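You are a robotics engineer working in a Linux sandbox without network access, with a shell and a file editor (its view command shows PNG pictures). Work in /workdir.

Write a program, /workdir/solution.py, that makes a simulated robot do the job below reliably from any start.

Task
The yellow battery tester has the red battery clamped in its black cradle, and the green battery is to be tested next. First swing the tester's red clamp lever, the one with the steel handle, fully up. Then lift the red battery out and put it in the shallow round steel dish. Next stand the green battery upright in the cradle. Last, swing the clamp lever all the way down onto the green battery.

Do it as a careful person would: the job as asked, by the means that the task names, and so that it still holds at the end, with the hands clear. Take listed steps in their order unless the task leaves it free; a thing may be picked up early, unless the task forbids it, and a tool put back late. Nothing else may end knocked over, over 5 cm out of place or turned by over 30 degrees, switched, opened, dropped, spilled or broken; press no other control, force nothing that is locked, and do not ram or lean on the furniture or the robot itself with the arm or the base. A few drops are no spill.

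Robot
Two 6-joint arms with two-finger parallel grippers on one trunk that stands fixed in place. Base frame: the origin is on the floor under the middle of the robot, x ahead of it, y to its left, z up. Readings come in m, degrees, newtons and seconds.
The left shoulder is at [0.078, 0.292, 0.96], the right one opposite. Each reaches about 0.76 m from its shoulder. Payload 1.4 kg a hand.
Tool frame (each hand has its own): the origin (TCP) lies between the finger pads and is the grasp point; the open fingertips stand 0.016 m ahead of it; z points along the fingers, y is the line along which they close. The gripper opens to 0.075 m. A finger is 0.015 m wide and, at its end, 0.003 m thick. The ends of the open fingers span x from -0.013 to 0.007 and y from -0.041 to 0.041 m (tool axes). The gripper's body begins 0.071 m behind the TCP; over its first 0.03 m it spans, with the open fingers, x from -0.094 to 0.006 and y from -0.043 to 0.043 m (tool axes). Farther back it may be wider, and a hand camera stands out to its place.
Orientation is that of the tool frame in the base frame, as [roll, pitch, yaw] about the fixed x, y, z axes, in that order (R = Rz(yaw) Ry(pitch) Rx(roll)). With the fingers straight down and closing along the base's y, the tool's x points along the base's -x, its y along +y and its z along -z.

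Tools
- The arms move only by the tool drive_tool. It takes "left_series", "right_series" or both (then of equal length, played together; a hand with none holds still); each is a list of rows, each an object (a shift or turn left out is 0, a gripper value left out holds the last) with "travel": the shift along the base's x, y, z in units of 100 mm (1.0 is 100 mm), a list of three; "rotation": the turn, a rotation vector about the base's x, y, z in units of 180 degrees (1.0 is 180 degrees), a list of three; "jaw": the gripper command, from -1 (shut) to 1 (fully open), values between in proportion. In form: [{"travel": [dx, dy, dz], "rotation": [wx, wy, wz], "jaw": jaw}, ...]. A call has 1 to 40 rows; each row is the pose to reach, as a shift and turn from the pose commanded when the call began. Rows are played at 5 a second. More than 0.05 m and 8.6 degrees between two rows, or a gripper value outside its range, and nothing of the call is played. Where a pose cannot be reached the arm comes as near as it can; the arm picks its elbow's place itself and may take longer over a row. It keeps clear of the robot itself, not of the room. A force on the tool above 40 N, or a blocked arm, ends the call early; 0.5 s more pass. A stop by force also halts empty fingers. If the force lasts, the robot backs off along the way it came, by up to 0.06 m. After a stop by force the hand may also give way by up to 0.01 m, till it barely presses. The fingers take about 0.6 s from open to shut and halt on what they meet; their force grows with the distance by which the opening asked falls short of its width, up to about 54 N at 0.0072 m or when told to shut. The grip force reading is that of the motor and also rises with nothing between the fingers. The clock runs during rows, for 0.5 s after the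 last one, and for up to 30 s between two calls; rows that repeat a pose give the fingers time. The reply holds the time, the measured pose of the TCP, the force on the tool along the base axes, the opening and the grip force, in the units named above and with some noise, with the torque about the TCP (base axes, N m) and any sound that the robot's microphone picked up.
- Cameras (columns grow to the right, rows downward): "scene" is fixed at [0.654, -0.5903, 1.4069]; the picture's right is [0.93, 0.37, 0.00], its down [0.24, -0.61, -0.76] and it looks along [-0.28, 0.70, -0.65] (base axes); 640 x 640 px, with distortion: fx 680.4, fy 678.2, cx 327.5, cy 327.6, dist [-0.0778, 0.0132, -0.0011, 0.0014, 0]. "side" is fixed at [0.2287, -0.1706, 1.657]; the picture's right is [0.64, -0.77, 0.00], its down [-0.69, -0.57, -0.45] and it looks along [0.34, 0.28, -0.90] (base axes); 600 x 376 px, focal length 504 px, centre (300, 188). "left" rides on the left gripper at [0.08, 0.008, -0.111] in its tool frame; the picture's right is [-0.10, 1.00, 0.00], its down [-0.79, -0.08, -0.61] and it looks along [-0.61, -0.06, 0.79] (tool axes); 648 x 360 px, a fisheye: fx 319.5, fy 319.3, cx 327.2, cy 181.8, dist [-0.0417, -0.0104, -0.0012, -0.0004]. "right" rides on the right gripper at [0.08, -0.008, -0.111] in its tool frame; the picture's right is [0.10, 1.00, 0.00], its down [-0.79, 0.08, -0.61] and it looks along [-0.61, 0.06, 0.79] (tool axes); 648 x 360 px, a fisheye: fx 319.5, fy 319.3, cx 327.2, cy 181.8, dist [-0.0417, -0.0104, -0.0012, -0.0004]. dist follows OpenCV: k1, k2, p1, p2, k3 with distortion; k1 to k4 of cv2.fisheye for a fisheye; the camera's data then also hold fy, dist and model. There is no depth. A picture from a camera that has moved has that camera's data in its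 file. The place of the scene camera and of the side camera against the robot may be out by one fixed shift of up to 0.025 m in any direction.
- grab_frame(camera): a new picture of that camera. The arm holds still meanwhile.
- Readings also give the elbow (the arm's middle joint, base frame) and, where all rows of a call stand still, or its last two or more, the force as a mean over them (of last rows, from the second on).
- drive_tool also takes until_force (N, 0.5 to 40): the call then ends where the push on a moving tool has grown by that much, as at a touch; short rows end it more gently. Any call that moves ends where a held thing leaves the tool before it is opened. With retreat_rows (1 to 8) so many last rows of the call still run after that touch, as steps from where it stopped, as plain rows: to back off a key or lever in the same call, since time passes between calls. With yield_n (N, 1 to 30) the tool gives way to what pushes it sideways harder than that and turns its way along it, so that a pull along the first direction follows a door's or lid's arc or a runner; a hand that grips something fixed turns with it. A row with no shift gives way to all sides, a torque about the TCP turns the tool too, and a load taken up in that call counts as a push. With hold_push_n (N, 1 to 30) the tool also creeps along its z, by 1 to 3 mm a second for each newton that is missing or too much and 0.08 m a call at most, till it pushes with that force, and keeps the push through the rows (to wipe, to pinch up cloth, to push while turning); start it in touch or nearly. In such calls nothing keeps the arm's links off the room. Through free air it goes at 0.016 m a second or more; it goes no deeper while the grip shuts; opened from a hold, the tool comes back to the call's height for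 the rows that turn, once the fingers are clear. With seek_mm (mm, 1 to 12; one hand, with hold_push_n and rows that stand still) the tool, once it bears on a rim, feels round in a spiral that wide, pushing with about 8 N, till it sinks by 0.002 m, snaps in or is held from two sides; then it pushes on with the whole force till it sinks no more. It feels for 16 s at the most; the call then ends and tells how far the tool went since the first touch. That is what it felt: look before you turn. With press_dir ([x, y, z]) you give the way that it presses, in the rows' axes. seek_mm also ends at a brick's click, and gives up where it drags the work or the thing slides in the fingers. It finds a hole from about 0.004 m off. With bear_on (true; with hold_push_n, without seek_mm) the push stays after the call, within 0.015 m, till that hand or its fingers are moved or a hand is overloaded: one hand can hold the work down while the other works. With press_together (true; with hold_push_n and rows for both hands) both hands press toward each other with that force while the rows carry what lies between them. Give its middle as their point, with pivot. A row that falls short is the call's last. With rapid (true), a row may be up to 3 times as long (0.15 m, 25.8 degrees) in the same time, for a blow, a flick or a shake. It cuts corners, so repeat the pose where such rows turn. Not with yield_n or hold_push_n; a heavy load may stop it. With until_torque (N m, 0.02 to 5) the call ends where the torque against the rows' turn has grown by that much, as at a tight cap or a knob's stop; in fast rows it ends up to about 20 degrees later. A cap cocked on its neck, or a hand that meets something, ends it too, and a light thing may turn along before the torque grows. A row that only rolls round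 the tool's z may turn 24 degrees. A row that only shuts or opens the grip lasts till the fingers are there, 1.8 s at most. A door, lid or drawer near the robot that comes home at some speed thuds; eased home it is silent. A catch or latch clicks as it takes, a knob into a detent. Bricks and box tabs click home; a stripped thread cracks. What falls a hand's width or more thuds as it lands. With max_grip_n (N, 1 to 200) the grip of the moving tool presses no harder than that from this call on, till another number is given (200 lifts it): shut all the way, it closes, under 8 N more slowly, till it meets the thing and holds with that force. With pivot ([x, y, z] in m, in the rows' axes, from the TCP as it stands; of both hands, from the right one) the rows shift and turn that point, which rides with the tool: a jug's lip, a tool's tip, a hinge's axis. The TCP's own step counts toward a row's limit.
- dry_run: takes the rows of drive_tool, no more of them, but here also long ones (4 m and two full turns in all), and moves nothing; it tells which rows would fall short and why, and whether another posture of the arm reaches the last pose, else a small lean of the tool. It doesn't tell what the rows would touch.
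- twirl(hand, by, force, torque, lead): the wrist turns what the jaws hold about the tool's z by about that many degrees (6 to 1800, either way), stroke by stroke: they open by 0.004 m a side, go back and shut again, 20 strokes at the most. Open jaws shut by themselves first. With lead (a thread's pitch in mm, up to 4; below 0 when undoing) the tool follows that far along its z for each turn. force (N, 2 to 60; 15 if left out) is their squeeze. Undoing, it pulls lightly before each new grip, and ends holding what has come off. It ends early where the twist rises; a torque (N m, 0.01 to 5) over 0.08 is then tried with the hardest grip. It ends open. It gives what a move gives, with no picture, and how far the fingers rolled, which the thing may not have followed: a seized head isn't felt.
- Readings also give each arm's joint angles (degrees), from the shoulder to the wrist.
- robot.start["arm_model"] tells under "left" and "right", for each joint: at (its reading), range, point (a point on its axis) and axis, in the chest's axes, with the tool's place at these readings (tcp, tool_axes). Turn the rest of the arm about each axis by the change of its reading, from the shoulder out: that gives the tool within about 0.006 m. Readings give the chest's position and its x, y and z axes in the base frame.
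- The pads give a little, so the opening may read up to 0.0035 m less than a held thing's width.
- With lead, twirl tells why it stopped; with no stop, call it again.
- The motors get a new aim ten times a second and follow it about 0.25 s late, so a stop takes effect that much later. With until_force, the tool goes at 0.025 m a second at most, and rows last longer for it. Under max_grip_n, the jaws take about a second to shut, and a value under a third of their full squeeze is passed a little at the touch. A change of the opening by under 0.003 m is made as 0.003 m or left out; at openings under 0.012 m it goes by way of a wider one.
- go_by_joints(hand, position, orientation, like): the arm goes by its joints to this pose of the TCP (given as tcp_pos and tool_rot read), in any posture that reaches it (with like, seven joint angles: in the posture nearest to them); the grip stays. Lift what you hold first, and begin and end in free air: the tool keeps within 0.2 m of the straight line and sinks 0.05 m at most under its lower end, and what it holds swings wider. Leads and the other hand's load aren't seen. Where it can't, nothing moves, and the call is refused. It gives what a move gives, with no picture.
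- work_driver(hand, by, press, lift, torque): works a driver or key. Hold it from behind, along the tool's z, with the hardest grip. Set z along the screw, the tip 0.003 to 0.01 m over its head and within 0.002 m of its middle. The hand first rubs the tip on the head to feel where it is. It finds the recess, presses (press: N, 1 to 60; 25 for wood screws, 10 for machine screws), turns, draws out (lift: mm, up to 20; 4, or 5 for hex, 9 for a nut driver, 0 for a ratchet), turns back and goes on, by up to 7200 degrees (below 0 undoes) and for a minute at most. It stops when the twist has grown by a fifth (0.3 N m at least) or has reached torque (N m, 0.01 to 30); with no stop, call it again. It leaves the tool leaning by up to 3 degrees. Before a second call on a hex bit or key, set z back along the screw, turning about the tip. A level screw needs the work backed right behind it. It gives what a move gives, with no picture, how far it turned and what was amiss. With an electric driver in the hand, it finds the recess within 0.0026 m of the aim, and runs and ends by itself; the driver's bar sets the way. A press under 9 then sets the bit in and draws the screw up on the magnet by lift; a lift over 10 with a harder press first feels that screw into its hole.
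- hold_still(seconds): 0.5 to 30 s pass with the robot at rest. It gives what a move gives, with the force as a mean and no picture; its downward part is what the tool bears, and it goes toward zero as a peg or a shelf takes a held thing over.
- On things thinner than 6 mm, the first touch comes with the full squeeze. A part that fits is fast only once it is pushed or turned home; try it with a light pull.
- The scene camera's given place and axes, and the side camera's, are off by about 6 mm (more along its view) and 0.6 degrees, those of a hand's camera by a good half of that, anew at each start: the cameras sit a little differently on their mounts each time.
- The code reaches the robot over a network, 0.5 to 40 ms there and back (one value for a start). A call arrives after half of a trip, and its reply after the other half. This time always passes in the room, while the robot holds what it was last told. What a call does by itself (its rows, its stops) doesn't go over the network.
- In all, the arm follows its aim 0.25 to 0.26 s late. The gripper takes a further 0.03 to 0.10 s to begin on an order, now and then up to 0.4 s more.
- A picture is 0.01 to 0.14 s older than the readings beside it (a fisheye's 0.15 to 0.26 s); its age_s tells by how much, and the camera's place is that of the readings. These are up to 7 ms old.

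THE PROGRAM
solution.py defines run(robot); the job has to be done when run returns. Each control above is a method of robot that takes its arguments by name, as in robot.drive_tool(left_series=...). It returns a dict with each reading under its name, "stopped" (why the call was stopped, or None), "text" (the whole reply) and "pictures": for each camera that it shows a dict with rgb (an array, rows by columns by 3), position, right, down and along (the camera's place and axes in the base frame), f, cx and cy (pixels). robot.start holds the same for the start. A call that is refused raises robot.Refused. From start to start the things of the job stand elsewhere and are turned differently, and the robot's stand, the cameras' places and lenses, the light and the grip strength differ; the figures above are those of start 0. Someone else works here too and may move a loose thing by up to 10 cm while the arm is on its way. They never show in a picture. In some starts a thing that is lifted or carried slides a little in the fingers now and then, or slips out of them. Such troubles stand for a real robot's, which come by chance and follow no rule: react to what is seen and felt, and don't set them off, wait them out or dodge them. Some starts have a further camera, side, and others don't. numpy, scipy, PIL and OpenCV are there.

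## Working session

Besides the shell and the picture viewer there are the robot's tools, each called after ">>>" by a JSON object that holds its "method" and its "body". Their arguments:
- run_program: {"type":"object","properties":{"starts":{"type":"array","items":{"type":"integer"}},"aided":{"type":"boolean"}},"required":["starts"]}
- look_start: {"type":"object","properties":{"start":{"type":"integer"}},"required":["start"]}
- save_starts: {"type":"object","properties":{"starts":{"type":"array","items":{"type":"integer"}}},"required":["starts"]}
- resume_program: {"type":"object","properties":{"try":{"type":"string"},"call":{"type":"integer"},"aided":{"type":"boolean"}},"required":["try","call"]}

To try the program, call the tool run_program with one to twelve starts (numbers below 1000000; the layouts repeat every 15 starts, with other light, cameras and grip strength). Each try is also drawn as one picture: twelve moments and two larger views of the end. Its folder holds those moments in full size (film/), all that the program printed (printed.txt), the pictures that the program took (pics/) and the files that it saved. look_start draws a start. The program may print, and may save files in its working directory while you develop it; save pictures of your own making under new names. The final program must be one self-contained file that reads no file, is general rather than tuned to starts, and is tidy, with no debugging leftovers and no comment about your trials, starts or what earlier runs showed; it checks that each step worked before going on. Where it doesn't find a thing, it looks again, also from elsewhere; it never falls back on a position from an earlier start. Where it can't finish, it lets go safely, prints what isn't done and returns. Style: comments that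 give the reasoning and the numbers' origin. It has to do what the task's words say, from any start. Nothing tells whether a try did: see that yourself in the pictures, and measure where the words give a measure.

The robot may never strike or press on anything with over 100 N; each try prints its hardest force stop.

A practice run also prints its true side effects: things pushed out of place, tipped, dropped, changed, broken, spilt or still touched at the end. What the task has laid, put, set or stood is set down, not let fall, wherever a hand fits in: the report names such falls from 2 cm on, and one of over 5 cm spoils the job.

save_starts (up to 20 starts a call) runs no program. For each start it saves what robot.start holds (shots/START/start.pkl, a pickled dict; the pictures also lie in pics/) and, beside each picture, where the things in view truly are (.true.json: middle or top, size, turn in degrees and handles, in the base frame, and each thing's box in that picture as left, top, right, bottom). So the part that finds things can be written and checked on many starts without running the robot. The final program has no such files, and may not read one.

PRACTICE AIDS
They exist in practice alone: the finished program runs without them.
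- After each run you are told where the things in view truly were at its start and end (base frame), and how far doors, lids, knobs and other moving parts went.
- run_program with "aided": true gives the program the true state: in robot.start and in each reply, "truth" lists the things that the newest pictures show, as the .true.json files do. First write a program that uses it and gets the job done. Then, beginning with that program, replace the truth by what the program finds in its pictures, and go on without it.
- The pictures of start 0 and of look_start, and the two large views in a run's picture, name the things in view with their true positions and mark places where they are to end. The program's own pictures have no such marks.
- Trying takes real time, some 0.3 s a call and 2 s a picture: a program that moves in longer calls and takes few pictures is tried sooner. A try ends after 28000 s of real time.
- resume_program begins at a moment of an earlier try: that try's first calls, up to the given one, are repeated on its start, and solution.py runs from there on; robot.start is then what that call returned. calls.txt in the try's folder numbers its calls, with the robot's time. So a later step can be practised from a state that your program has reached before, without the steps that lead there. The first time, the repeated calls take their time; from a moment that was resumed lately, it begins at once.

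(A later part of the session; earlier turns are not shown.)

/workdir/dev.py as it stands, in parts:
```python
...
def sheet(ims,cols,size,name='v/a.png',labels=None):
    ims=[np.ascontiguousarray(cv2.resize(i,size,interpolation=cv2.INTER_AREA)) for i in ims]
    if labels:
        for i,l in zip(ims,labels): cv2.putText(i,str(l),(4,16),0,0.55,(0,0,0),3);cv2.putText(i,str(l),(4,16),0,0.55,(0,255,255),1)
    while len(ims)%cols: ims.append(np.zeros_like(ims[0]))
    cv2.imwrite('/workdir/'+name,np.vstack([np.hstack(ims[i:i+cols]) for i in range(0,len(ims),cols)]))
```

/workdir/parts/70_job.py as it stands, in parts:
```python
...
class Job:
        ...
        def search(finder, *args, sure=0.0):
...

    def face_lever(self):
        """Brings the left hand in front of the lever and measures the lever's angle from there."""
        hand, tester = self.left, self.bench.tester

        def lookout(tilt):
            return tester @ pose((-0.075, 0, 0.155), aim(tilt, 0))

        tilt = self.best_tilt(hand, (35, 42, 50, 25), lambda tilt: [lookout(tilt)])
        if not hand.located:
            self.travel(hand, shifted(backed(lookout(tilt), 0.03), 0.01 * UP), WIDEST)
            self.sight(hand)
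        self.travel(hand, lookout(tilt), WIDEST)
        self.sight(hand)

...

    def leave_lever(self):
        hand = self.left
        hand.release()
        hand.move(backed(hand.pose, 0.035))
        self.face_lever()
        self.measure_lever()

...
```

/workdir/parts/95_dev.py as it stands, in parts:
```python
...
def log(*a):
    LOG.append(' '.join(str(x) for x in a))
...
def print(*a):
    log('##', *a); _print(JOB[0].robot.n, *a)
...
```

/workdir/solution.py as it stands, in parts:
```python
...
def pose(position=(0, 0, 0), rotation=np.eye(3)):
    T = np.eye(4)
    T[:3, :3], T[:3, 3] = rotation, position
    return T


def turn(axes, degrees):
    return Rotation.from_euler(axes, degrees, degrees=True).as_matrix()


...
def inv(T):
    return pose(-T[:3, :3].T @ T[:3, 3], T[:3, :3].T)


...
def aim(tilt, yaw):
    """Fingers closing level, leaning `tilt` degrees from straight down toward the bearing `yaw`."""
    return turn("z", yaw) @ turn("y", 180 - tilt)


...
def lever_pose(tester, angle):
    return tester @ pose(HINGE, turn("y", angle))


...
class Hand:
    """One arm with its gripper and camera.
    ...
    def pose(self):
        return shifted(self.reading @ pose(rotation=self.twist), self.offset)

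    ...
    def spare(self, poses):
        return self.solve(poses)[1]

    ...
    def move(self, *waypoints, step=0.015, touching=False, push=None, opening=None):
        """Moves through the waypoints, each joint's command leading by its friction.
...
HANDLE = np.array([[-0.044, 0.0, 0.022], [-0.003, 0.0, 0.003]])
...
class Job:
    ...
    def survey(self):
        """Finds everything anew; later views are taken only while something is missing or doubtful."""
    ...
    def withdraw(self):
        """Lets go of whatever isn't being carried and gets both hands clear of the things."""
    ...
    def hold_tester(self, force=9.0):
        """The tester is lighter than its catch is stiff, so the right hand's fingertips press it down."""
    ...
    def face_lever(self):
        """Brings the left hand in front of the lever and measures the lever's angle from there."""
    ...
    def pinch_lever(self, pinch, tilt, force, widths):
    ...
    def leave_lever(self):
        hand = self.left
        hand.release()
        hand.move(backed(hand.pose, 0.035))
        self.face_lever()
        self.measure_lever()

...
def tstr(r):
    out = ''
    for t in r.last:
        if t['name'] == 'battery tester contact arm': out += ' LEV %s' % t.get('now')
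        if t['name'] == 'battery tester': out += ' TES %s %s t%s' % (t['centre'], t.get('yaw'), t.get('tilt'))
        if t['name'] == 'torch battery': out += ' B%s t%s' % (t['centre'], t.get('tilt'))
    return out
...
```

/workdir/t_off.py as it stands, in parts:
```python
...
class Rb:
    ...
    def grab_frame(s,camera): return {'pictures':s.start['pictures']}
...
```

```bash
cd /workdir; cat > lv.sh <<'E'
# sh lv.sh RUN FROM TO : compact lever-phase log
python - "$@" <<'P'
import sys,re
run,a,b=sys.argv[1],int(sys.argv[2]),int(sys.argv[3]);n=0;last=''
for l in open(f'/workdir/runs/{run}/log.txt'):
    l=l.rstrip();m=re.match(r'\s*(?:SURVEY )?(\d+) ',l)
    if m:n=int(m.group(1))
    if not a<=n<=b: continue
    l=re.sub(r' B\[.*','',l); l=re.sub(r'\s+',' ',l)
    if 'lever right None' in l or 'face_lever' in l or 'leave_lever' in l: continue
    m=re.search(r' TES.*',l)
    if m:
        if m.group(0)==last: l=l[:m.start()]
        last=m.group(0)
    if ' move ' in l and len(sys.argv)<5:
        if 'op 74' in l or 'op 75' in l or 'op 35' in l or 'op 36' in l: continue
    print(l[:190])
P
E
sh lv.sh 010_start13 175 299
```

```text
 175 scene loc tester sh 0.98 n 241 d [ 0.6 -0.3 -0. ] [-0. -0. 0.] LEV 99.5
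 175 lever scene [98.58, 0.95] LEV 99.5
 175 scene loc red sh 0.00 n 0 d [0. 0. 0.] [0. 0. 0.]
 find_cells scene red [(array([ -84.5, -226.8, 30.1]), np.float64(1.0), np.float64(0.63))]
 175 scene loc red sh 0.90 n 71 d [ 0.1 0.2 -0.2] [ 0.3 -0. 0. ]
 175 scene loc green sh 0.96 n 54 d [ 2.7 -0.6 0.3] [ 0. -0.1 0. ]
 175 dish scene [ -89.5 -226.9 0. ] 0.61
SURVEY 175 tester [611.8 117.5 780. ] -0.6 lev 98.6 {'red': (array([ -85. , -228.8, 33.1]), 1), 'green': (array([ 2.7, -0.5, 56.4]), 0)} dish [ -89.5 -226.9 0. ] cpu 42
## Step: swing the lever down
 177 left loc tester sh 0.86 n 230 d [-0.2 -5.5 -2.7] [-0.5 0.4 -0.6] LEV 99.5
 > hold_tester []
 179 right loc tester sh 0.96 n 239 d [ 0.1 -1.5 -1.6] [-0. 0.2 0.1] LEV 99.5
 180 t250 r move [ -0.7 -110.4 69.6] err [-0.5 -0.2 1.5] [ 0.4 -0.2 0. ] F [-7. -3. -0.] My 0.05 op 0.0 str
 181 right loc tester sh 0.97 n 290 d [-0.1 0.7 1.6] [-0.1 -0.1 -0.2] LEV 99.5
 182 t251 r move [ 1.4 -109.7 48.9] err [1.6 0.5 4.8] [-0.1 -0.3 -0.3] F [3. 2. 4.] My 0.45 op 0.0 str
 183 t252 r move [ 2.7 -112. 48.9] err [ 2.9 -1.8 4.8] [-0. -0.4 -0.4] F [7. 3. 4.] My 0.50 op 0.0 str
 184 t253 r move [ 1. -110.5 48.6] err [ 1.2 -0.3 4.5] [-0.1 -0.5 -0.1] F [4. 1. 5.] My 0.51 op 0.0 str
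 185 t254 r move [ 1.3 -110.3 49. ] err [ 1.5 -0.1 4.9] [ 0. -0.7 -0.2] F [5. 2. 8.] My 0.76 op 0.0 str
 186 t255 r move [ 1.2 -110.6 48.2] err [ 1.4 -0.4 4.1] [-0.2 -0.1 -0.3] F [-7. -5. 3.] My 0.13 op 0.0 str
 187 right loc tester sh 0.94 n 263 d [-0.2 0.3 -0.6] [0. 0.1 0. ] LEV 99.5
 188 t256 r move [ 2.6 -110. 49.1] err [ 2.9 0.3 13. ] [ 0.2 -0.7 -0.4] F [-0. -1. 9.] My 0.92 op 0.0 str [ 0. 1. 0.8 -1.1 -0.4 0. ]
 189 t259 r move [ -0.9 -112.4 43.3] err [-0.6 -2.1 5.2] [-1.5 -0.7 0.4] F [ 2. 3. 17.] My 1.52 op 0.0 str [ 0. 3.9 2.4 7. 1.1 -0.1]
 > swing [16.0]
 > pinch_lever [55, 4]
 192 left loc tester sh 0.00 n 0 d [0. 0. 0.] [0. 0. 0.] LEV 99.5
 195 left loc tester sh 0.00 n 0 d [0. 0. 0.] [0. 0. 0.] LEV 99.5
 201 grip 17.9 F 5.4
 202 t275 l move [ 27.1 -0.4 140.2] err [ 2.8 -0.4 1.2] [-0.2 -1.2 0.4] F [ 6. -1. -0.] My 0.04 op 17.9 str [ 0. -0.1 0. 0.4 0. 0. ]
 203 t278 l move [ 14.6 -0.3 140. ] err [ 3. -0.4 4.8] [-0.5 -1.5 -0. ] F [ 6. -2. 0.] My 0.00 op 17.9 str [ 0.1 -0.1 0. 0.9 0. 0.2]
 204 t281 l move [ 6.3 -0.5 139.4] err [ 5.6 -0.6 11.7] [-0.7 -2.7 0.5] F [ 7. -1. 1.] My 0.00 op 17.9 str [ 0.1 -0.1 0. 2.1 0. 0.2]
 205 t284 l move [ 1.3 -0.8 138.4] err [ 8.7 -0.9 21.1] [-0.8 -3.7 0.6] F [ 6. -2. 3.] My -0.02 op 17.9 str [ 0.1 -0.1 0.3 3.1 0. 0.5]
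 206 t288 l move [ 0.1 -1.4 135.8] err [11. -1.5 26.6] [-1. -4.5 1.1] F [3. 1. 7.] My 0.11 op 17.9 str [ 0.1 1.4 1. 4.2 -0.7 0.6]
 207 t290 l move [ 0.8 -0.7 137.3] err [0.7 0.7 1.5] [-0.2 -0.8 0. ] F [-1. 0. 4.] My 0.06 op 17.9 str
 209 t293 l move [-32.8 -3.1 152.5] err [0.9 0.3 4.2] [-0.3 -0.9 -0.3] F [ 6. -3. -0.] My -0.04 op 43.7 str
 211 left loc tester sh 0.86 n 167 d [-23.2 1.7 -1.2] [-0.3 -0.2 1.4] LEV 81.9
 212 lever scene None LEV 81.9
 214 left loc tester sh 0.86 n 165 d [-0.2 0.1 0.3] [ 0.2 0.3 -0. ] LEV 81.9
 214 lever left [80.58, 0.98] LEV 81.9
 216 lever left [80.52, 0.98] LEV 81.9
 > swing [16.0]
 > pinch_lever [55, 4]
 218 left loc tester sh 0.00 n 0 d [0. 0. 0.] [0. 0. 0.] LEV 81.9
 224 left loc tester sh 0.00 n 0 d [0. 0. 0.] [0. 0. 0.] LEV 81.9
 230 grip 17.5 F 6.6
 231 t316 l move [ 17.4 0.4 140.2] err [6. 0.4 5.1] [-0.6 -2.3 0.2] F [ 6. -2. -1.] My 0.04 op 17.9 str [0.2 0. 0. 1.8 0. 0.3]
 232 t319 l move [ 6.5 1.9 138.3] err [ 5.9 1.9 10.6] [-0.3 -2.5 0.9] F [ 6. -1. 0.] My -0.02 op 17.9 str [0.3 0. 0. 2.6 0. 0.5]
 233 t322 l move [ 0.8 1.3 136.1] err [ 8.3 1.2 18.8] [-0.6 -3.4 1. ] F [ 5. -1. 1.] My 0.01 op 18.2 str [ 0.4 0. 0.2 3.4 -0.1 0.8]
 234 t326 l move [ -0.2 1.1 133.5] err [10.8 0.9 24.3] [-0.9 -4.7 1.8] F [0. 0. 7.] My 0.07 op 18.2 str [ 0.4 1.5 0.3 5.1 -1.4 0.8]
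 235 t328 l move [ 1.2 2.1 135. ] err [1.4 1. 1.5] [-0.1 -0.9 0.2] F [0. 0. 2.] My 0.18 op 17.9 str
 237 t331 l move [-29.5 0.5 154.3] err [0.7 1.3 2.7] [ 0. -1. 0.4] F [ 4. -2. -0.] My 0.00 op 44.1 str
 239 left loc tester sh 0.94 n 192 d [-13.1 1.5 -0.4] [-0.1 0.1 3.5] LEV 65.2
 240 lever scene None LEV 65.2
 242 left loc tester sh 0.94 n 198 d [-0.2 0. 0.1] [0.1 0.2 0. ] LEV 65.2
 242 lever left [63.15, 0.93] LEV 65.2
 244 lever left [63.12, 0.95] LEV 65.2
 > swing [16.0]
 > pinch_lever [55, 4]
 247 left loc tester sh 0.00 n 0 d [0. 0. 0.] [0. 0. 0.] LEV 65.2
 249 left loc tester sh 0.71 n 12 d [1.5 9. 1.5] [ 0.8 -0.7 0.4] LEV 65.2
 255 grip 17.9 F 3.6
 256 t351 l move [ 11.3 2.2 140.1] err [10.7 2.1 12.3] [-0.6 -3.4 0.7] F [2. 2. 0.] My -0.04 op 17.9 str [ 0.4 0. 0. 1.9 -0.3 0.6]
 257 t356 l move [ -2.7 0.6 126.4] err [4.8 0.5 9.1] [-0.6 -2.3 0.6] F [4. 0. 1.] My -0.01 op 17.9 str [ 0.5 0. 0. 3. -0.6 0.7]
 258 t358 l move [-10.3 -0.6 109.9] err [ 0.6 -0.6 0.7] [-0.2 -0.5 0.3] F [0. 1. 3.] My 0.07 op 17.9 str [ 0.5 0. 0. 3. -0.6 0.7]
 259 t360 l move [ -8.8 -0.1 109.6] err [ 1.5 0.5 -0.3] [-0.2 -0.8 0.2] F [-2. 2. 4.] My 0.16 op 17.9 str
 261 t362 l move [-37.4 -7.1 129.5] err [ 0.6 -3. 0.6] [-0.4 -0.9 -0.4] F [ 4. -2. -0.] My -0.02 op 43.7 str
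 263 left loc tester sh 0.94 n 217 d [-0.5 -3. -0.3] [0. 0.1 0.1] LEV 6.8
 264 lever scene None LEV 6.8
 266 left loc tester sh 0.95 n 233 d [-0.1 -0.1 -0.1] [-0.1 0.1 -0. ] LEV 6.8
 266 lever left [6.72, 0.83] LEV 6.8
 268 lever left [6.6, 0.84] LEV 6.8
 > work_catch [-1]
 > pinch_lever [np.float64(53.279052678869355), 200]
 271 left loc tester sh 0.82 n 70 d [-0.1 8.6 4.4] [ 1.1 -0.9 0.2] LEV 6.8
 277 left loc tester sh 0.81 n 80 d [-0.7 1.5 -1.6] [0.6 0.1 0.6] LEV 6.8
 282 grip 7.2 F 56.4
 283 t383 l move [ -9.8 -2.2 118.6] err [-0.2 -2.6 2. ] [-0. -0.6 -0.5] F [ 5. -3. 1.] My 0.31 op 7.2 str [0. 0. 0. 0. 0. 0.1]
 284 t384 l move [-10.1 -2.2 116.5] err [ 1.5 -2.5 4.6] [ 0.2 -0.9 -0.4] F [-0. -0. 5.] My 0.46 op 6.8 str [0. 0.1 0.1 0. 0. 0.4]
 285 t385 l move [-10. -2. 116.6] err [0.1 0.2 0.1] [ 0.1 -0.3 -0.2] F [-0. 0. 4.] My 0.39 op 6.8 str
 287 t388 l move [-41.4 -5.1 130.3] err [ 0.2 -3.9 -1.4] [-0.2 -0.2 -0.7] F [ 4. -2. -1.] My -0.02 op 33.1 str
 289 left loc tester sh 0.91 n 191 d [ 2. -11.7 -3.2] [-1.8 0.9 -0.1] LEV 1.2
 290 lever scene None LEV 1.2
 292 left loc tester sh 0.93 n 227 d [-0.3 0.5 0.1] [ 0. -0.2 -0.2] LEV 1.2
 292 lever left [1.18, 0.84] LEV 1.2
 294 lever left [1.21, 0.82] LEV 1.2
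 > withdraw []
 295 t397 r move [ 0.2 -111.6 48.5] err [1.1 0.8 5.2] [ 0.9 -0.4 0. ] F [-0. 0. 10.] My 1.06 op 0.0 str
 296 t399 r move [ -24.1 -130.2 84.4] err [-3.9 1.2 -4.2] [0.3 0.4 0.9] F [ 5. 4. -1.] My 0.03 op 0.0 str
 298 t408 r move [-355.2 -539.9 244.7] err [ 1.1 1.3 -5.3] [1. 1.3 0.2] F [-1. 2. -3.] My -0.04 op 0.0 str
 299 scene loc tester sh 0.95 n 206 d [-35.4 0.4 -0. ] [ 0. -0. 4.6] LEV 1.2
 299 lever scene [1.19, 0.87] LEV 1.2
 299 scene loc red sh 0.00 n 0 d [0. 0. 0.] [0. 0. 0.]
 find_cells scene red [(array([ -68.5, -223.7, 29.8]), np.float64(1.0), np.float64(0.68))]
 299 scene loc red sh 0.92 n 72 d [-1.1 -1.1 -1.1] [ 0.4 -0.1 -0. ]
 299 scene loc green sh 0.87 n 34 d [ 2.4 -0.2 0.5] [ 0. -0. 0.]
 299 dish scene [ -72.2 -221.8 0. ] 0.60
SURVEY 299 tester [576.4 117.9 780. ] 4.0 lev 1.2 {'red': (array([ -69.2, -225.8, 33.1]), 1), 'green': (array([ 2.4, -0.4, 56.6]), 0)} dish [ -72.2 -221.8 0. ] cpu 64
## Done.
```

```bash
cd /workdir; grep -c TES runs/010_start*/log.txt; python - <<'E'
import json,glob
f=sorted(glob.glob('/workdir/runs/010_start13/pics/*'))[:6];print(f)
E
ls runs/010_start13
```

```text
runs/010_start0/log.txt:164
runs/010_start1/log.txt:46
runs/010_start13/log.txt:94
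runs/010_start2/log.txt:70
runs/010_start6/log.txt:56
runs/010_start9/log.txt:74
['/workdir/runs/010_start13/pics/000_left.json', '/workdir/runs/010_start13/pics/000_left.png', '/workdir/runs/010_start13/pics/000_right.json', '/workdir/runs/010_start13/pics/000_right.png', '/workdir/runs/010_start13/pics/000_scene.json', '/workdir/runs/010_start13/pics/000_scene.png']
calls.pkl
calls.txt
film
film.png
log.txt
pics
printed.txt
solution.py
views.pkl
```

```bash
cd /workdir; sh lv.sh 010_start0 8 135 | cut -c1-150 | grep -v 'lever scene None'
```

```text
 8 left loc tester sh 0.89 n 237 d [-1.1 1.9 0.9] [-0.2 0.1 0.4] LEV 1.2
 > hold_tester []
 10 right loc tester sh 0.94 n 152 d [ 5.6 -5.2 -9.6] [-1. 0.3 2.6] LEV 1.2
 12 right loc tester sh 0.96 n 244 d [ 1.5 -1.6 1. ] [-0.2 0.1 -0.4] LEV 1.2
 13 t24 r move [ -1.1 -110.4 67.8] err [-0.9 -0.1 -0.3] [-0.2 0.3 -0.4] F [-6. -3. 0.] My 0.03 op 0.0 str
 14 right loc tester sh 0.95 n 299 d [-1.9 2.7 0.3] [-0.1 -0.1 -0. ] LEV 1.2
 15 t26 r move [ -0.6 -112.8 40.9] err [-0.3 -2.6 -3.2] [-0.1 0.2 -0.2] F [-0. -1. 3.] My 0.03 op 0.0 str
 16 t27 r move [ 0.3 -109.8 44.7] err [0.6 0.4 0.6] [-0. 0. -0.] F [-2. -1. -0.] My -0.03 op 0.0 str
 17 right loc tester sh 0.85 n 244 d [0.1 1.3 0.8] [ 0.1 -0.2 0.1] LEV 1.2
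 18 t29 r move [ 0.7 -108.4 38.4] err [1. 1.9 2.3] [ 0.2 -0.5 0.1] F [0. 0. 2.] My 0.10 op 0.0 str [0. 0.1 0.1 0. 0. 0. ]
 19 t31 r move [ -0.4 -111.3 36.8] err [-0.1 -1. -1.3] [0.1 0.1 0.2] F [1. 1. 6.] My -0.11 op 0.0 str [0. 3.8 2.3 6.5 1.3 0. ]
 > work_catch [1]
 > pinch_lever [np.float64(59.86767193260469), 200]
 21 left loc tester sh 0.90 n 91 d [ 2.5 -3.6 -3.9] [ 0.5 -0.2 -0.8] LEV 1.2
 23 left loc tester sh 0.78 n 93 d [-1.1 5.6 6.3] [ 2.7 2.6 -2.1] LEV 1.2
 25 grip 7.1 F 54.2
 26 t39 l move [ -8.3 2.2 117.2] err [-0.6 1.3 -2.5] [0.2 0. 0.4] F [-7. 4. -2.] My -0.40 op 7.1 str [-0. 0. -0.4 0.3 -0.5 0. ]
 27 t40 l move [ -7.1 2.9 118.7] err [-1.8 2. -4.8] [0.6 0.4 0.2] F [-6. 3. -3.] My -0.36 op 7.1 str [-0. 0. -1.1 0.5 -0.9 0.1]
 28 t42 l move [ -5.7 2.7 120.8] err [-3.4 1.8 -6.6] [ 0.4 1.2 -0.2] F [-7. 4. -3.] My -0.33 op 7.1 str [-0. 0. -1.7 0.5 -0.9 0.2]
 29 t43 l move [ -6. 3.6 120.9] err [-0.3 0.9 0.1] [ 0.1 -0. -0. ] F [-1. 0. 1.] My -0.19 op 7.1 str
 31 t46 l move [-32.5 4.3 143.4] err [-3.4 1.4 -2.9] [ 0.5 0.4 -0.4] F [ 4. -2. -0.] My -0.05 op 33.3 str
 33 left loc tester sh 0.87 n 229 d [4.9 2.8 1.7] [-1.7 -2.4 0.1] LEV 1.2
 36 left loc tester sh 0.91 n 244 d [ 0. 0.1 -0.3] [-0. -0.1 0. ] LEV 1.2
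 36 lever left [1.59, 0.95] LEV 1.2
 38 lever left [1.52, 0.93] LEV 1.2
 > work_catch [1]
 > pinch_lever [np.float64(58.41498750467662), 200]
 40 left loc tester sh 0.91 n 86 d [ 3.8 -7.2 -4.7] [-1.3 -0.1 -1.1] LEV 1.2
 43 left loc tester sh 0.81 n 86 d [-0.5 1.6 -1. ] [0.2 0.5 0.2] LEV 1.2
 45 grip 7.1 F 53.9
 46 t60 l move [ -9.9 0.5 118.7] err [-1.3 0.6 -2.4] [ 0.4 -0. 0.4] F [-7. 2. -1.] My -0.37 op 7.1 str [-0.2 0. -0.5 0.3 -0.6 0. ]
 47 t61 l move [ -9.5 1.2 120.9] err [-3.4 1.3 -4. ] [ 0.4 1.1 -0.1] F [-1. -0. -0.] My -0.29 op 7.1 str [-0.2 0. -0.5 0.2 -0.6 0. ]
 48 t62 l move [ -8.2 2.1 123.3] err [-5.7 2.2 -6.1] [ 0.9 1.4 -0.4] F [-0. -0. -1.] My -0.29 op 7.1 str [-0.2 0. -1.3 0.2 -0.6 0.5]
 49 t64 l move [ -8.6 2.3 122.8] err [-0.4 0.2 -0.5] [ 0.1 0.1 -0. ] F [-2. 0. 0.] My -0.27 op 7.1 str
 51 t66 l move [-32.4 4.3 146.9] err [-1.2 1.9 -2.4] [ 0.3 0.2 -0.1] F [ 4. -2. 1.] My -0.01 op 33.3 str
 53 left loc tester sh 0.90 n 235 d [1. 7.5 5.4] [ 1.3 -0.2 -1.9] LEV 1.2
 56 left loc tester sh 0.92 n 245 d [0.1 0.1 0. ] [ 0. -0. 0.] LEV 1.2
 56 lever left [1.69, 0.92] LEV 1.2
 58 lever left [1.72, 0.9] LEV 1.2
 > work_catch [1]
 > pinch_lever [np.float64(58.31088494673361), 200]
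 61 left loc tester sh 0.88 n 83 d [ 5. -11.2 -1.4] [-2. -0.1 -1.5] LEV 1.2
 63 left loc tester sh 0.85 n 112 d [ 0.1 0. -3. ] [-0.4 -0.1 0.5] LEV 1.2
 67 grip 7.1 F 53.7
 68 t82 l move [-10.8 -0.4 118.1] err [-2.7 2.1 -2.9] [0.8 0.6 0.4] F [-9. 4. 1.] My -0.42 op 7.1 str [-0.1 0. -0.1 0. -0.7 0. ]
 69 t83 l move [-10.8 -0.2 120.1] err [-5.6 2.3 -5.2] [ 0.7 1.4 -0.4] F [-8. 3. -1.] My -0.39 op 7.1 str [-0.1 0.1 -0.8 0. -0.7 0.4]
 70 t85 l move [ -9.4 0.1 123.1] err [-7.9 2.6 -6.7] [ 1.1 2. -0.7] F [-9. 3. -0.] My -0.46 op 7.1 str [-0.2 0.1 -1.4 -0.5 -0.7 1.1]
 71 t86 l move [ -9.7 0.6 122.8] err [-0.3 0.5 -0.3] [ 0.3 0.1 -0.1] F [-7. 3. -0.] My -0.47 op 7.1 str
 73 t89 l move [-32.2 3.7 146.5] err [-1.5 3.7 -3.9] [0.6 0.6 0.1] F [11. -4. 2.] My 0.02 op 33.3 str
 75 left loc tester sh 0.89 n 234 d [-3. 10.4 3.7] [ 2.1 0.3 -1.4] LEV 1.2
 78 left loc tester sh 0.93 n 254 d [0.2 0.9 0.3] [0.2 0. 0.1] LEV 1.2
 78 lever left [1.56, 0.92] LEV 1.2
 80 lever left [1.56, 0.91] LEV 1.2
 > work_catch [1]
 > pinch_lever [np.float64(58.43929806825804), 200]
 83 left loc tester sh 0.87 n 72 d [ 4. -11. -1.3] [-1.8 0.1 -1.5] LEV 1.2
 88 left loc tester sh 0.83 n 118 d [ 1.3 -2. -1.9] [-0.8 -0.4 0.4] LEV 1.2
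 94 grip 7.1 F 53.9
 95 t110 l move [-13.8 0.7 115.7] err [-2.6 0.7 -3.2] [0.7 0. 0.1] F [-6. 3. 0.] My -0.46 op 7.1 str [-0.2 0.2 -0.9 0.5 -0.7 0.2]
 96 t111 l move [-13.3 1.5 117.8] err [-4.5 1.5 -5.2] [ 0.8 1.4 -0.4] F [-7. 3. -0.] My -0.43 op 7.1 str [-0.3 0.2 -0.9 0.1 -0.7 0.6]
 97 t113 l move [-12.6 2.1 120.4] err [-7.3 2.1 -7.5] [ 1.2 1.7 -0.8] F [-9. 1. -0.] My -0.47 op 7.1 str [-0.4 0.2 -1.9 0.1 -0.7 1.5]
 98 t114 l move [-13. 2.3 119.9] err [-0.4 0.2 -0.5] [ 0.4 0.1 -0.2] F [ 3. -2. 3.] My -0.31 op 7.1 str
 100 t117 l move [-35.9 7. 144.4] err [-0.3 4.7 0.2] [1. 0. 0.1] F [ 8. -2. 0.] My -0.07 op 33.0 str
 102 left loc tester sh 0.89 n 232 d [-2.2 13.9 3.2] [ 2.6 0.4 -1.8] LEV 1.2
 105 left loc tester sh 0.94 n 255 d [0. 0.1 0.1] [ 0. -0. 0.] LEV 1.2
 105 lever left [1.58, 0.9] LEV 1.2
 107 lever left [1.67, 0.95] LEV 1.2
 > work_catch [1]
 > pinch_lever [np.float64(58.4214651216701), 200]
 109 left loc tester sh 0.88 n 97 d [ 5.4 -12.2 -1.9] [-2.4 -0.6 -1.6] LEV 1.2
 112 left loc tester sh 0.86 n 99 d [ 0.7 -4.9 -0.7] [-1.1 0.4 0.3] LEV 1.2
 115 grip 7.1 F 54.4
 116 t132 l move [ -8.5 0.5 118.3] err [-1.1 1.7 -2.4] [ 1. 0.2 -0.1] F [-8. 2. 0.] My -0.44 op 7.1 str [-0.1 0. -0.1 0. -0.5 0.7]
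 117 t133 l move [ -9.1 0.6 119.9] err [-4.3 1.8 -4.7] [ 0.9 0.7 -0.5] F [-8. 2. -1.] My -0.50 op 7.1 str [-0.2 0.2 -1.2 0. -0.6 1.4]
 118 t135 l move [ -8. 0.4 122.2] err [-6.4 1.6 -6.4] [ 1. 1.9 -0.9] F [-10. 2. -2.] My -0.48 op 7.1 str [-0.2 0.2 -1.2 -0.7 -0.6 2.3]
 119 t136 l move [ -8.5 1.2 122.1] err [-0.4 0.8 -0.1] [ 0.4 0.1 -0.5] F [-2. -0. -1.] My -0.26 op 7.1 str
 121 t138 l move [-30.5 6.4 147.1] err [ 0.7 5. -1.6] [ 0.8 0.3 -0.2] F [ 5. -1. -0.] My -0.08 op 33.0 str
 123 left loc tester sh 0.86 n 228 d [-5.1 18.2 3.8] [ 3.7 0.3 -1.3] LEV 1.2
 126 left loc tester sh 0.94 n 249 d [0.2 0.1 0.1] [0.1 0. 0.1] LEV 1.2
 126 lever left [1.58, 0.94] LEV 1.2
 128 lever left [1.59, 0.94] LEV 1.2
 > withdraw []
 129 t146 r move [ -0.7 -109.1 40.4] err [-0.3 2.2 3.6] [ 0.1 -0. 0.5] F [-2. -0. -1.] My 0.04 op 0.0 str
 130 t148 r move [ -23.3 -130.3 77.7] err [-2.9 -0.8 -2.9] [-0.2 0.5 0.2] F [ 0. 0. -2.] My -0.05 op 0.0 str
 132 t157 r move [-340.9 -500.3 249.1] err [-0.9 0.1 -0.9] [0.3 0.3 0.1] F [-2. 2. -3.] My -0.04 op 0.0 str
 133 scene loc tester sh 0.97 n 221 d [19.3 9.5 -0.1] [-0. 0. -9.9] LEV 1.2
 133 lever scene [0.29, 0.88] LEV 1.2
 133 scene loc red sh 0.97 n 36 d [-0.1 0. 0.1] [ 0. -0.1 0. ]
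 133 scene loc green sh 0.00 n 0 d [0. 0. 0.] [0. 0. 0.]
 find_cells scene green [(array([-33.8, 84.6, 26. ]), np.float64(1.0), np.float64(0.71))]
 133 scene loc green sh 0.94 n 33 d [ 0.3 -0.5 -0.6] [0.1 0.3 0. ]
 133 dish scene [ -58.7 -283.8 0. ] 0.71
SURVEY 133 tester [611.4 88.5 780. ] -10.2 lev 0.3 {'red': (array([-0.1, 0. , 56.2]), 0), 'green': (array([-32.7, 80.6, 29.1]), 1)} dish [ -58.7 -283.
## Step: swing the lever up
 135 left loc tester sh 0.88 n 206 d [-10.7 -17.7 0.2] [-1.7 -0.2 9. ] LEV 1.2
 > hold_tester []
```

```bash
cd /workdir; cat > catch.py <<'E'
import sys,re
for run in sys.argv[1:]:
    print('==',run);on=0
    for l in open(f'/workdir/runs/{run}/log.txt'):
        l=re.sub(r'\s+',' ',l.rstrip())
        if '> work_catch' in l: on=1;row=[l.split()[-1]]
        elif on==1 and ' move ' in l: at=re.search(r'move (\[.*?\])',l).group(1)
        elif on==1 and ' grip ' in l: on=2;row.append(l.split()[0]+' '+at+' g'+l.split()[-1])
        elif on==2 and '> leave' in l: on=3
        elif on==2 and ' move ' in l:
            p=re.search(r'move \[(.*?)\]',l).group(1).split();F=re.search(r'F \[(.*?)\]',l).group(1).split()
            row.append('(%s,%s F%s%s M%s)'%(p[0],p[2],F[0],F[2],re.search(r'My (\S+)',l).group(1)))
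        elif on==3 and 'LEV' in l: on=0;print(*row,'->',re.search(r'LEV \S+',l).group(0))
E
python catch.py 010_start{1,2,6,9} 010_start0 | awk '/start0/{f=1} !f||n++>5||/==/'; python - <<'E'
import json
for t in json.load(open('/workdir/shots/0/pics/000_scene.true.json'))['things']:
    if 'tester' in t['name']: print(t)
E
```

```text
== 010_start1
[1] 25 [-11.2 0. 115.2] g54.1 (-7.9,118.8 F-5.0. M-0.02) (-5.,122.3 F-2.-2. M-0.08) (-2.1,125.4 F-3.-2. M-0.10) (1.2,128.5 F-4.-2. M-0.12) -> LEV 20.9
[-1] 178 [ 0.8 -0.3 131. ] g53.9 (-2.4,128.2 F5.-0. M0.11) (-4.8,124.8 F4.0. M0.08) (-7.1,121.3 F5.0. M0.05) (-9.6,117.1 F1.-1. M0.07) (-10.2,115.5 F1.4. M0.58) -> LEV 1.2
== 010_start2
[1] 29 [-11.2 0.7 114.8] g53.7 (-9.8,119.9 F-6.0. M-0.07) (-7.9,124.6 F-9.-0. M-0.12) (-9.6,117.2 F3.2. M0.08) -> LEV 16.2
[-1] 241 [ -0.1 -0.5 132.2] g52.8 (-6.6,126.2 F-11.-5. M-0.03) (-5.9,121.7 F9.-1. M0.14) (-10.1,118.7 F8.-1. M0.22) (-13.,115.1 F4.-2. M0.29) (-15.2,113.1 F6.-0. M0.39) -> LEV 1.2
== 010_start6
[1] 28 [-11.1 -0.4 115.2] g59.2 (-7.3,119.8 F-3.0. M0.04) (-4.6,122.9 F-2.-1. M-0.11) (-3.,125.6 F-2.-4. M-0.13) -> LEV 16.3
[-1] 184 [ -8. -0.3 120. ] g59.5 (-11.,116.9 F1.1. M0.13) (-11.6,115.5 F-4.7. M0.41) -> LEV 1.2
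== 010_start9
[1] 25 [-10.6 -0.3 116.1] g52.1 (-9.6,119.2 F-5.0. M-0.04) (-7.2,123.7 F-5.1. M-0.13) (-5.1,127.7 F-6.-0. M-0.14) -> LEV 17.0
[-1] 263 [ 2.2 0.5 133. ] g51.6 (-1.1,130.1 F2.-0. M0.11) (-3.5,126.2 F5.-1. M0.14) (-5.9,122.2 F5.-0. M0.11) (-8.6,118.3 F5.-0. M0.20) (-10.4,116.3 F3.1. M0.51) -> LEV 1.3
== 010_start0
[1] 153 [-11.3 0.6 115.2] g54.1 (-9.5,117.2 F-3.-0. M-0.27) (-9.,118.7 F-8.-2. M-0.35) (-7.3,121.5 F1.1. M-0.20) -> LEV 1.2
[1] 179 [-10.7 0.3 115.6] g54.4 (-10.6,117.1 F-7.-0. M-0.39) (-10.1,119.2 F-7.-1. M-0.35) (-7.5,122.3 F8.4. M-0.32) -> LEV 1.2
[1] 204 [-11.5 0.1 115.9] g54.3 (-10.8,118.2 F-6.-0. M-0.33) (-10.5,120.4 F-9.-0. M-0.35) (-9.7,118.8 F1.0. M-0.29) -> LEV 1.2
[1] 260 [-10.6 1.1 114.2] g53.7 (-10.4,116.9 F-6.0. M-0.29) (-9.7,119.1 F-9.-1. M-0.34) (-7.8,122.9 F6.3. M-0.17) -> LEV 1.2
[1] 285 [-12.3 0.6 113.2] g54.2 (-11.6,116.9 F-5.0. M0.26) (-9.6,121.8 F-5.1. M-0.04) (-7.8,126.1 F9.7. M-0.05) -> LEV 13.9
{'name': 'battery tester contact arm', 'centre': [0.609, 0.074, 0.884], 'handles': [[0.608, 0.074, 0.904]], 'moves': 'turns', 'axis': [0.0, 1.0, 0.0], 'pivot': [0.637, 0.074, 0.874], 'now': 1.2, 'shut_open': [0.0, 100.0], 'box': [471, 286, 513, 320]}
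{'name': 'battery tester cradle', 'top': [0.6, 0.074, 0.807], 'size': [0.038, 0.038], 'yaw': -90.0}
{'name': 'battery tester test button', 'centre': [0.587, -0.01, 0.811], 'handles': [[0.587, -0.01, 0.817]], 'moves': 'slides', 'axis': [0.0, 0.0, -1.0], 'now': -0.0, 'shut_open': [0.0, 0.005], 'box': [440, 379, 458, 396]}
{'name': 'battery tester', 'centre': [0.621, 0.03, 0.826], 'size': [0.15, 0.11, 0.092], 'yaw': -90.0, 'tilt': 0, 'foot_top_z': [0.78, 0.872], 'box': [422, 314, 535, 443]}Traceback (most recent call last):
  File "/workdir/catch.py", line 7, in <module>
    elif on==1 and ' move ' in l: at=re.search(r'move (\[.*?\])',l).group(1)
                                     ^^^^^^^^^^^^^^^^^^^^^^^^^^^^^^^^^^^^
AttributeError: 'NoneType' object has no attribute 'group'
```

```bash
cd /workdir; mkdir -p exp; cat > exp/e1.py <<'E'
def work(j):
    j.withdraw(); j.survey(); b=j.bench; j.face_lever(); j.hold_tester()
    h=j.left
    j.pinch_lever(HANDLE, 60-b.angle, 200, (0.003,0.011))
    hinge=lever_pose(b.tester,0); start=h.pose
    def look():
        out=''
        for c in ('scene','side','right','left'):
            if c in j.robot.start['pictures']:
                j.robot.grab_frame(camera=c); out+=' |'+c[:2]+tstr(j.robot).split(' B[')[0]
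        log('      ',j.robot.n,out)
    look()
    for k in range(1,9):
        h.move(hinge @ pose(rotation=turn("y", 3*k)) @ inv(hinge) @ start, step=0.003, touching=True); look()
Job.work=work
E
cat parts/[0-9]*.py exp/e1.py > solution.py
```

```text
(no output)
```

>>> {"method": "run_program", "body": {"starts": [0], "aided": true}}

```text
start 0: the program ran to its end; ended at 55 s after 69 calls; force stops 0; side effects: cell tester is still touched; cell tester arm is still touched; picture: runs/011_start0/film.png
truly, at the start (base frame, m): battery tester contact arm middle [0.609, 0.074, 0.884], turned to 1.2 degrees (shut 0.0, open 100.0); torch battery middle [0.6, 0.074, 0.837], turned -90.0 degrees; steel parts dish middle [0.511, -0.183, 0.793], turned -167.0 degrees; torch battery middle [0.601, 0.168, 0.81], turned -99.0 degrees; battery tester cradle top [0.6, 0.074, 0.807], turned -90.0 degrees; battery tester test button middle [0.587, -0.01, 0.811], slid to -0.0 (shut 0.0, open 0.005); battery tester middle [0.621, 0.03, 0.826], turned -90.0 degrees
truly, at the end (base frame, m): battery tester contact arm middle [0.62, 0.075, 0.887], turned to 1.5 degrees (shut 0.0, open 100.0); torch battery middle [0.609, 0.076, 0.84], turned -93.0 degrees; steel parts dish middle [0.511, -0.183, 0.793], turned -167.0 degrees; torch battery middle [0.601, 0.168, 0.81], turned -99.0 degrees; battery tester cradle top [0.609, 0.076, 0.81], turned -93.0 degrees; battery tester test button middle [0.592, -0.007, 0.813], slid to -0.0 (shut 0.0, open 0.005); battery tester middle [0.628, 0.031, 0.828], turned -93.0 degrees; dry ball bearing middle [0.65, -0.207, 0.787], turned -90.0 degrees; new spark plug middle [0.71, 0.238, 0.829], turned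 -90.0 degrees; cylinder head middle [0.71, 0.283, 0.799], turned -90.0 degrees; old spark plug middle [0.71, 0.328, 0.829], turned -90.0 degrees; bearing packer lid middle [0.746, -0.312, 0.827], turned to -0.0 degrees (shut 0.0, open 100.0); combination spanner middle [0.61, 0.395, 0.783], turned -90.0 degrees; socket middle [0.73, 0.41, 0.797], turned -90.0 degrees; bearing packer middle [0.77, -0.357, 0.809], turned -90.0 degrees; brake disc middle [0.98, 0.19, 0.786], turned -90.0 degrees
truly, parts that move: battery tester contact arm turns from 0 (shut) to 100 (open) degrees: 1.2 at the start, 1.2 to 1.5 on the way, 1.5 at the end; battery tester test button slides from 0 (shut) to 5 (open) mm: -0 at the start, -0 to -0 on the way, -0 at the end; bearing packer lid turns from 0 (shut) to 100 (open) degrees: -0 at the start, -0 to -0 on the way, -0 at the end; bearing packer lever turns from 0 (shut) to 14 (open) degrees: -0 at the start, -0 to -0 on the way, -0 at the end
Traceback (most recent call last):
  File "solution.py", line 1515, in run
    job.__init__(robot); job.work()
                         ~~~~~~~~^^
  File "solution.py", line 1533, in work
    h.move(hinge @ pose(rotation=turn("y", 3*k)) @ inv(hinge) @ start, step=0.003, touching=True); look()
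    ~~~~~~^^^^^^^^^^^^^^^^^^^^^^^^^^^^^^^^^^^^^^^^^^^^^^^^^^^^^^^^^^^^^^^^^^^^^^^^^^^^^^^^^^^^^^^
  File "solution.py", line 1463, in g
    r = f(self, *a, **k)
  File "solution.py", line 771, in move
    raise Trouble(f"the {self.side} arm can't reach there")
<run_path>.Trouble: the left arm can't reach there
```

```bash
cd /workdir; sed -n '/grip /,$p' runs/011_start0/log.txt | sed 's/  */ /g' | cut -c1-220; ls runs/011_start0/pics | grep png | tail -40 | tr '\n' ' '
```

```text
 30 grip 7.1 F 53.8
 34 |sc LEV 1.2 |si LEV 1.2 |ri LEV 1.2 |le LEV 1.2
 35 t45 l move [ -9.9 0.4 116.8] err [-0.4 0.6 -1.7] [ 0.2 -0.2 0.4] F [-5. 1. -1.] My -0.37 op 7.1 str [-0.1 0. -0.4 0.5 -0.5 0. ]
 39 |sc LEV 1.4 |si LEV 1.4 |ri LEV 1.4 |le LEV 1.4
 40 t47 l move [-10.1 0.9 117.9] err [-2. 1.1 -3. ] [-0. 0.7 0.1] F [-7. 3. -1.] My -0.38 op 7.1 str [-0.1 0. -0.5 0.5 -0.5 0. ]
 44 |sc LEV 1.4 |si LEV 1.4 |ri LEV 1.4 |le LEV 1.4
 45 t48 l move [-10.1 1.6 119. ] err [-3.4 1.8 -4.2] [0.2 1. 0.3] F [-8. 4. -2.] My -0.36 op 7.1 str [-0.1 0. -0.7 0.3 -0.6 0. ]
 49 |sc LEV 1.4 |si LEV 1.4 |ri LEV 1.4 |le LEV 1.4
 50 t50 l move [ -9. 2. 120.4] err [-3.9 2.2 -5. ] [0.5 1.4 0.3] F [-7. 4. -2.] My -0.34 op 7.1 str [-0.1 0. -0.7 -0.5 -0.6 0. ]
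 54 |sc LEV 1.4 |si LEV 1.4 |ri LEV 1.4 |le LEV 1.4
 55 t51 l move [ -7.6 2.5 121.5] err [-4.2 2.7 -6.1] [0.6 1.7 0.1] F [-6. 3. -2.] My -0.30 op 7.1 str [-0.1 0. -0.7 -1.7 -0.6 0. ]
 59 |sc LEV 1.4 |si LEV 1.4 |ri LEV 1.4 |le LEV 1.4
 60 t53 l move [ -5.3 2.5 123. ] err [-3.7 2.7 -6.7] [ 0.6 1.2 -0.2] F [-11. 5. -4.] My -0.43 op 7.1 str [-0.1 0. -1.5 -1.7 -0.6 0.3]
 64 |sc LEV 1.5 |si LEV 1.4 |ri LEV 1.4 |le LEV 1.4
 65 t55 l move [ -0.2 1.5 126.5] err [-0.6 1.6 -5.1] [ 0.3 0.9 -0.4] F [-9. 4. -3.] My -0.41 op 7.1 str [-0.1 0. -1.1 -2.2 -0.6 0.7]
 69 |sc LEV 1.5 |si LEV 1.5 |ri LEV 1.5 |le LEV 1.5
Traceback (most recent call last):
 File "solution.py", line 1515, in run
 job.__init__(robot); job.work()
 ~~~~~~~~^^
 File "solution.py", line 1533, in work
 h.move(hinge @ pose(rotation=turn("y", 3*k)) @ inv(hinge) @ start, step=0.003, touching=True); look()
 ~~~~~~^^^^^^^^^^^^^^^^^^^^^^^^^^^^^^^^^^^^^^^^^^^^^^^^^^^^^^^^^^^^^^^^^^^^^^^^^^^^^^^^^^^^^^^
 File "solution.py", line 1463, in g
 r = f(self, *a, **k)
 File "solution.py", line 771, in move
 raise Trouble(f"the {self.side} arm can't reach there")
<run_path>.Trouble: the left arm can't reach there

008_left.png 010_left.png 013_right.png 015_right.png 021_right.png 024_right.png 029_left.png 034_left.png 038_scene.png 039_side.png 040_right.png 041_left.png 043_scene.png 044_side.png 045_right.png 046_left.png 048_scene.png 049_side.png 050_right.png 051_left.png 053_scene.png 054_side.png 055_right.png 056_left.png 058_scene.png 059_side.png 060_right.png 061_left.png 063_scene.png 064_side.png 065_right.png 066_left.png 068_scene.png 069_side.png 070_right.png 071_left.png 073_scene.png 074_side.png 075_right.png 076_left.png 
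```

```bash
cd /workdir; python - <<'E'
from dev import *
d='runs/011_start0/pics/'
ims=[]
for n in ('038_scene','058_scene','073_scene'):
    im=cv2.imread(d+n+'.png');ims.append(cv2.resize(im[240:450,380:590],(480,480),interpolation=cv2.INTER_CUBIC))
for n in ('041_left','061_left','076_left'):
    im=cv2.imread(d+n+'.png')[::-1,::-1];ims.append(cv2.resize(im[60:300,200:440],(480,480),interpolation=cv2.INTER_CUBIC))
sheet(ims,3,(480,480))
E
```

```text
(no output)
```

View /workdir/v/a.png

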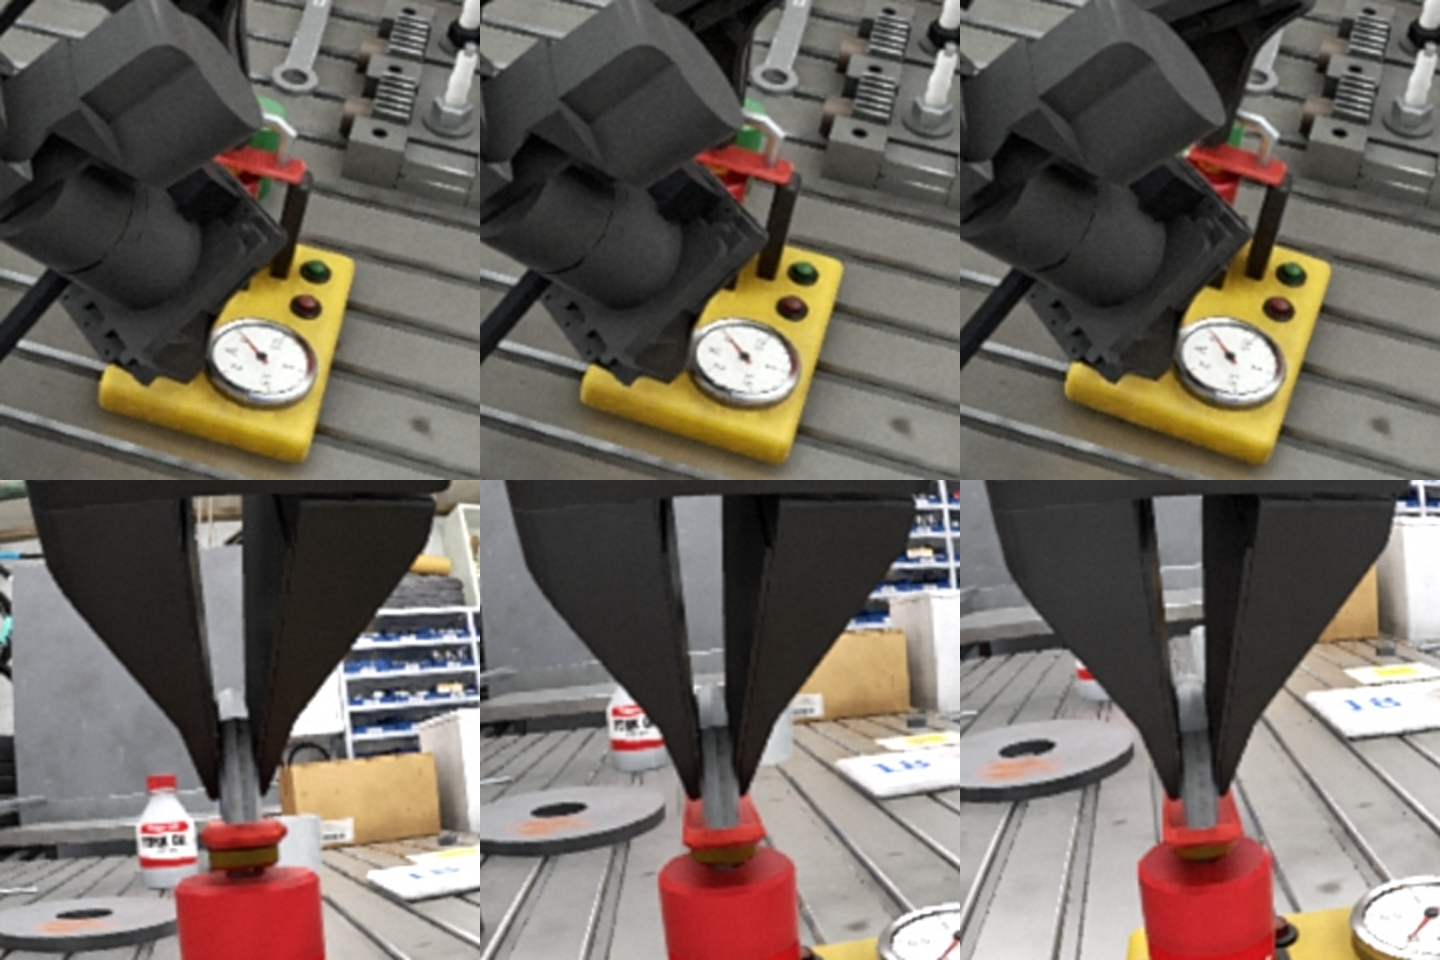

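```bash
cd /workdir; python - <<'E'
from dev import *
import pickle
st=pickle.load(open('shots/0/start.pkl','rb'))
print(np.array(st['arm_model']['left']['range']).tolist())
class Rb: pass
rb=Rb();rb.start=st;h=Hand(rb,'left');r=Hand(rb,'right')
print('deep front grip: spare by tilt for cradle (x,y)')
for x,y in ((.45,.118),(.5,.143),(.55,-.04),(.6,.074),(.6,.11),(.55,.16)):
    print(x,y,[ (t,round(float(h.spare([pose((x+.012,y,.892),aim(t,0))])[0]))) for t in (40,45,50,55,60,65,70,75,80,85,90)])
print('side grip')
for x,y in ((.45,.118),(.5,.143),(.55,-.04),(.6,.074),(.6,.11),(.55,.16)):
  for hh,sg in ((h,-1),(r,1)):
    print(x,y,hh.side,[[round(float(hh.spare([pose((x+.008,y,.895),aim(t,sg*yaw))])[0])) for t in (20,40,55,70)] for yaw in (90,75,60)])
E
cat > exp/e2.py <<'E'
def work(j):
    j.withdraw(); j.survey(); b=j.bench; j.face_lever(); j.hold_tester()
    h=j.left
    for x,z,tilt in ((-.040,.024,62),(-.032,.021,62),(-.025,.019,64)):
        log('#### pinch',x,z,tilt)
        j.pinch_lever(np.array([[x,0,z],[0,0,0]]), tilt, 200, (0.003,0.011))
        start=h.pose; j.robot.grab_frame(camera='left')
        for k in range(1,5):
            h.move(pose(start[:3,3],b.tester[:3,:3]@turn("y", 2.5*k)@b.tester[:3,:3].T@start[:3,:3]), step=0.003, touching=True)
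            j.robot.grab_frame(camera='left'); log('      ',j.robot.n,tstr(j.robot).split(' B[')[0])
        j.leave_lever()
        if b.angle>5: break
Job.work=work
E
cat parts/[0-9]*.py exp/e2.py > solution.py
```

```text
[[-148.0, 173.0], [-88.0, 118.0], [0.0, 0.0], [2.0, 175.0], [-88.0, 88.0], [2.0, 178.0], [-118.0, 118.0]]
deep front grip: spare by tilt for cradle (x,y)
0.45 0.118 [(40, 23), (45, 21), (50, 18), (55, 16), (60, 15), (65, 13), (70, 11), (75, 10), (80, 9), (85, 8), (90, -2)]
0.5 0.143 [(40, 26), (45, 24), (50, 22), (55, 19), (60, 17), (65, 16), (70, 14), (75, 13), (80, 12), (85, 11), (90, 3)]
0.55 -0.04 [(40, 9), (45, 16), (50, 20), (55, 23), (60, 26), (65, 29), (70, 31), (75, 30), (80, 29), (85, 28), (90, 28)]
0.6 0.074 [(40, 17), (45, 21), (50, 25), (55, 28), (60, 31), (65, 30), (70, 28), (75, 26), (80, 25), (85, 24), (90, 22)]
0.6 0.11 [(40, 20), (45, 24), (50, 28), (55, 31), (60, 30), (65, 28), (70, 26), (75, 24), (80, 23), (85, 22), (90, 19)]
0.55 0.16 [(40, 31), (45, 29), (50, 26), (55, 24), (60, 22), (65, 20), (70, 18), (75, 17), (80, 16), (85, 15), (90, 9)]
side grip
0.45 0.118 left [[27, 31, 29, 19], [28, 27, 22, 18], [29, 24, 18, 13]]
0.45 0.118 right [[-10, 14, 25, 31], [-10, 20, 30, 27], [-10, 22, 31, 24]]
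0.5 0.143 left [[19, 24, 26, 18], [22, 29, 29, 24], [23, 29, 23, 18]]
0.5 0.143 right [[-10, -10, 11, 22], [-10, -10, 20, 28], [-10, 4, 24, 31]]
0.55 -0.04 left [[-10, -10, 10, 21], [-10, 4, 21, 29], [-10, 14, 26, 29]]
0.55 -0.04 right [[-10, 2, 16, 22], [-10, 17, 26, 31], [-10, 22, 31, 26]]
0.6 0.074 left [[-10, -10, -10, 4], [-10, -10, 17, 25], [-10, 12, 25, 31]]
0.6 0.074 right [[-10, -10, -10, -10], [-10, -10, -10, 18], [-10, -10, 13, 24]]
0.6 0.11 left [[-10, -10, -10, -10], [-10, -10, 17, 25], [-10, 15, 25, 31]]
0.6 0.11 right [[-10, -10, -10, -10], [-10, -10, -10, 13], [-10, -10, -10, 20]]
0.55 0.16 left [[-10, 12, 15, 16], [9, 21, 27, 23], [13, 27, 29, 24]]
0.55 0.16 right [[-10, -10, -10, 4], [-10, -10, -10, 19], [-10, -10, 11, 23]]
```

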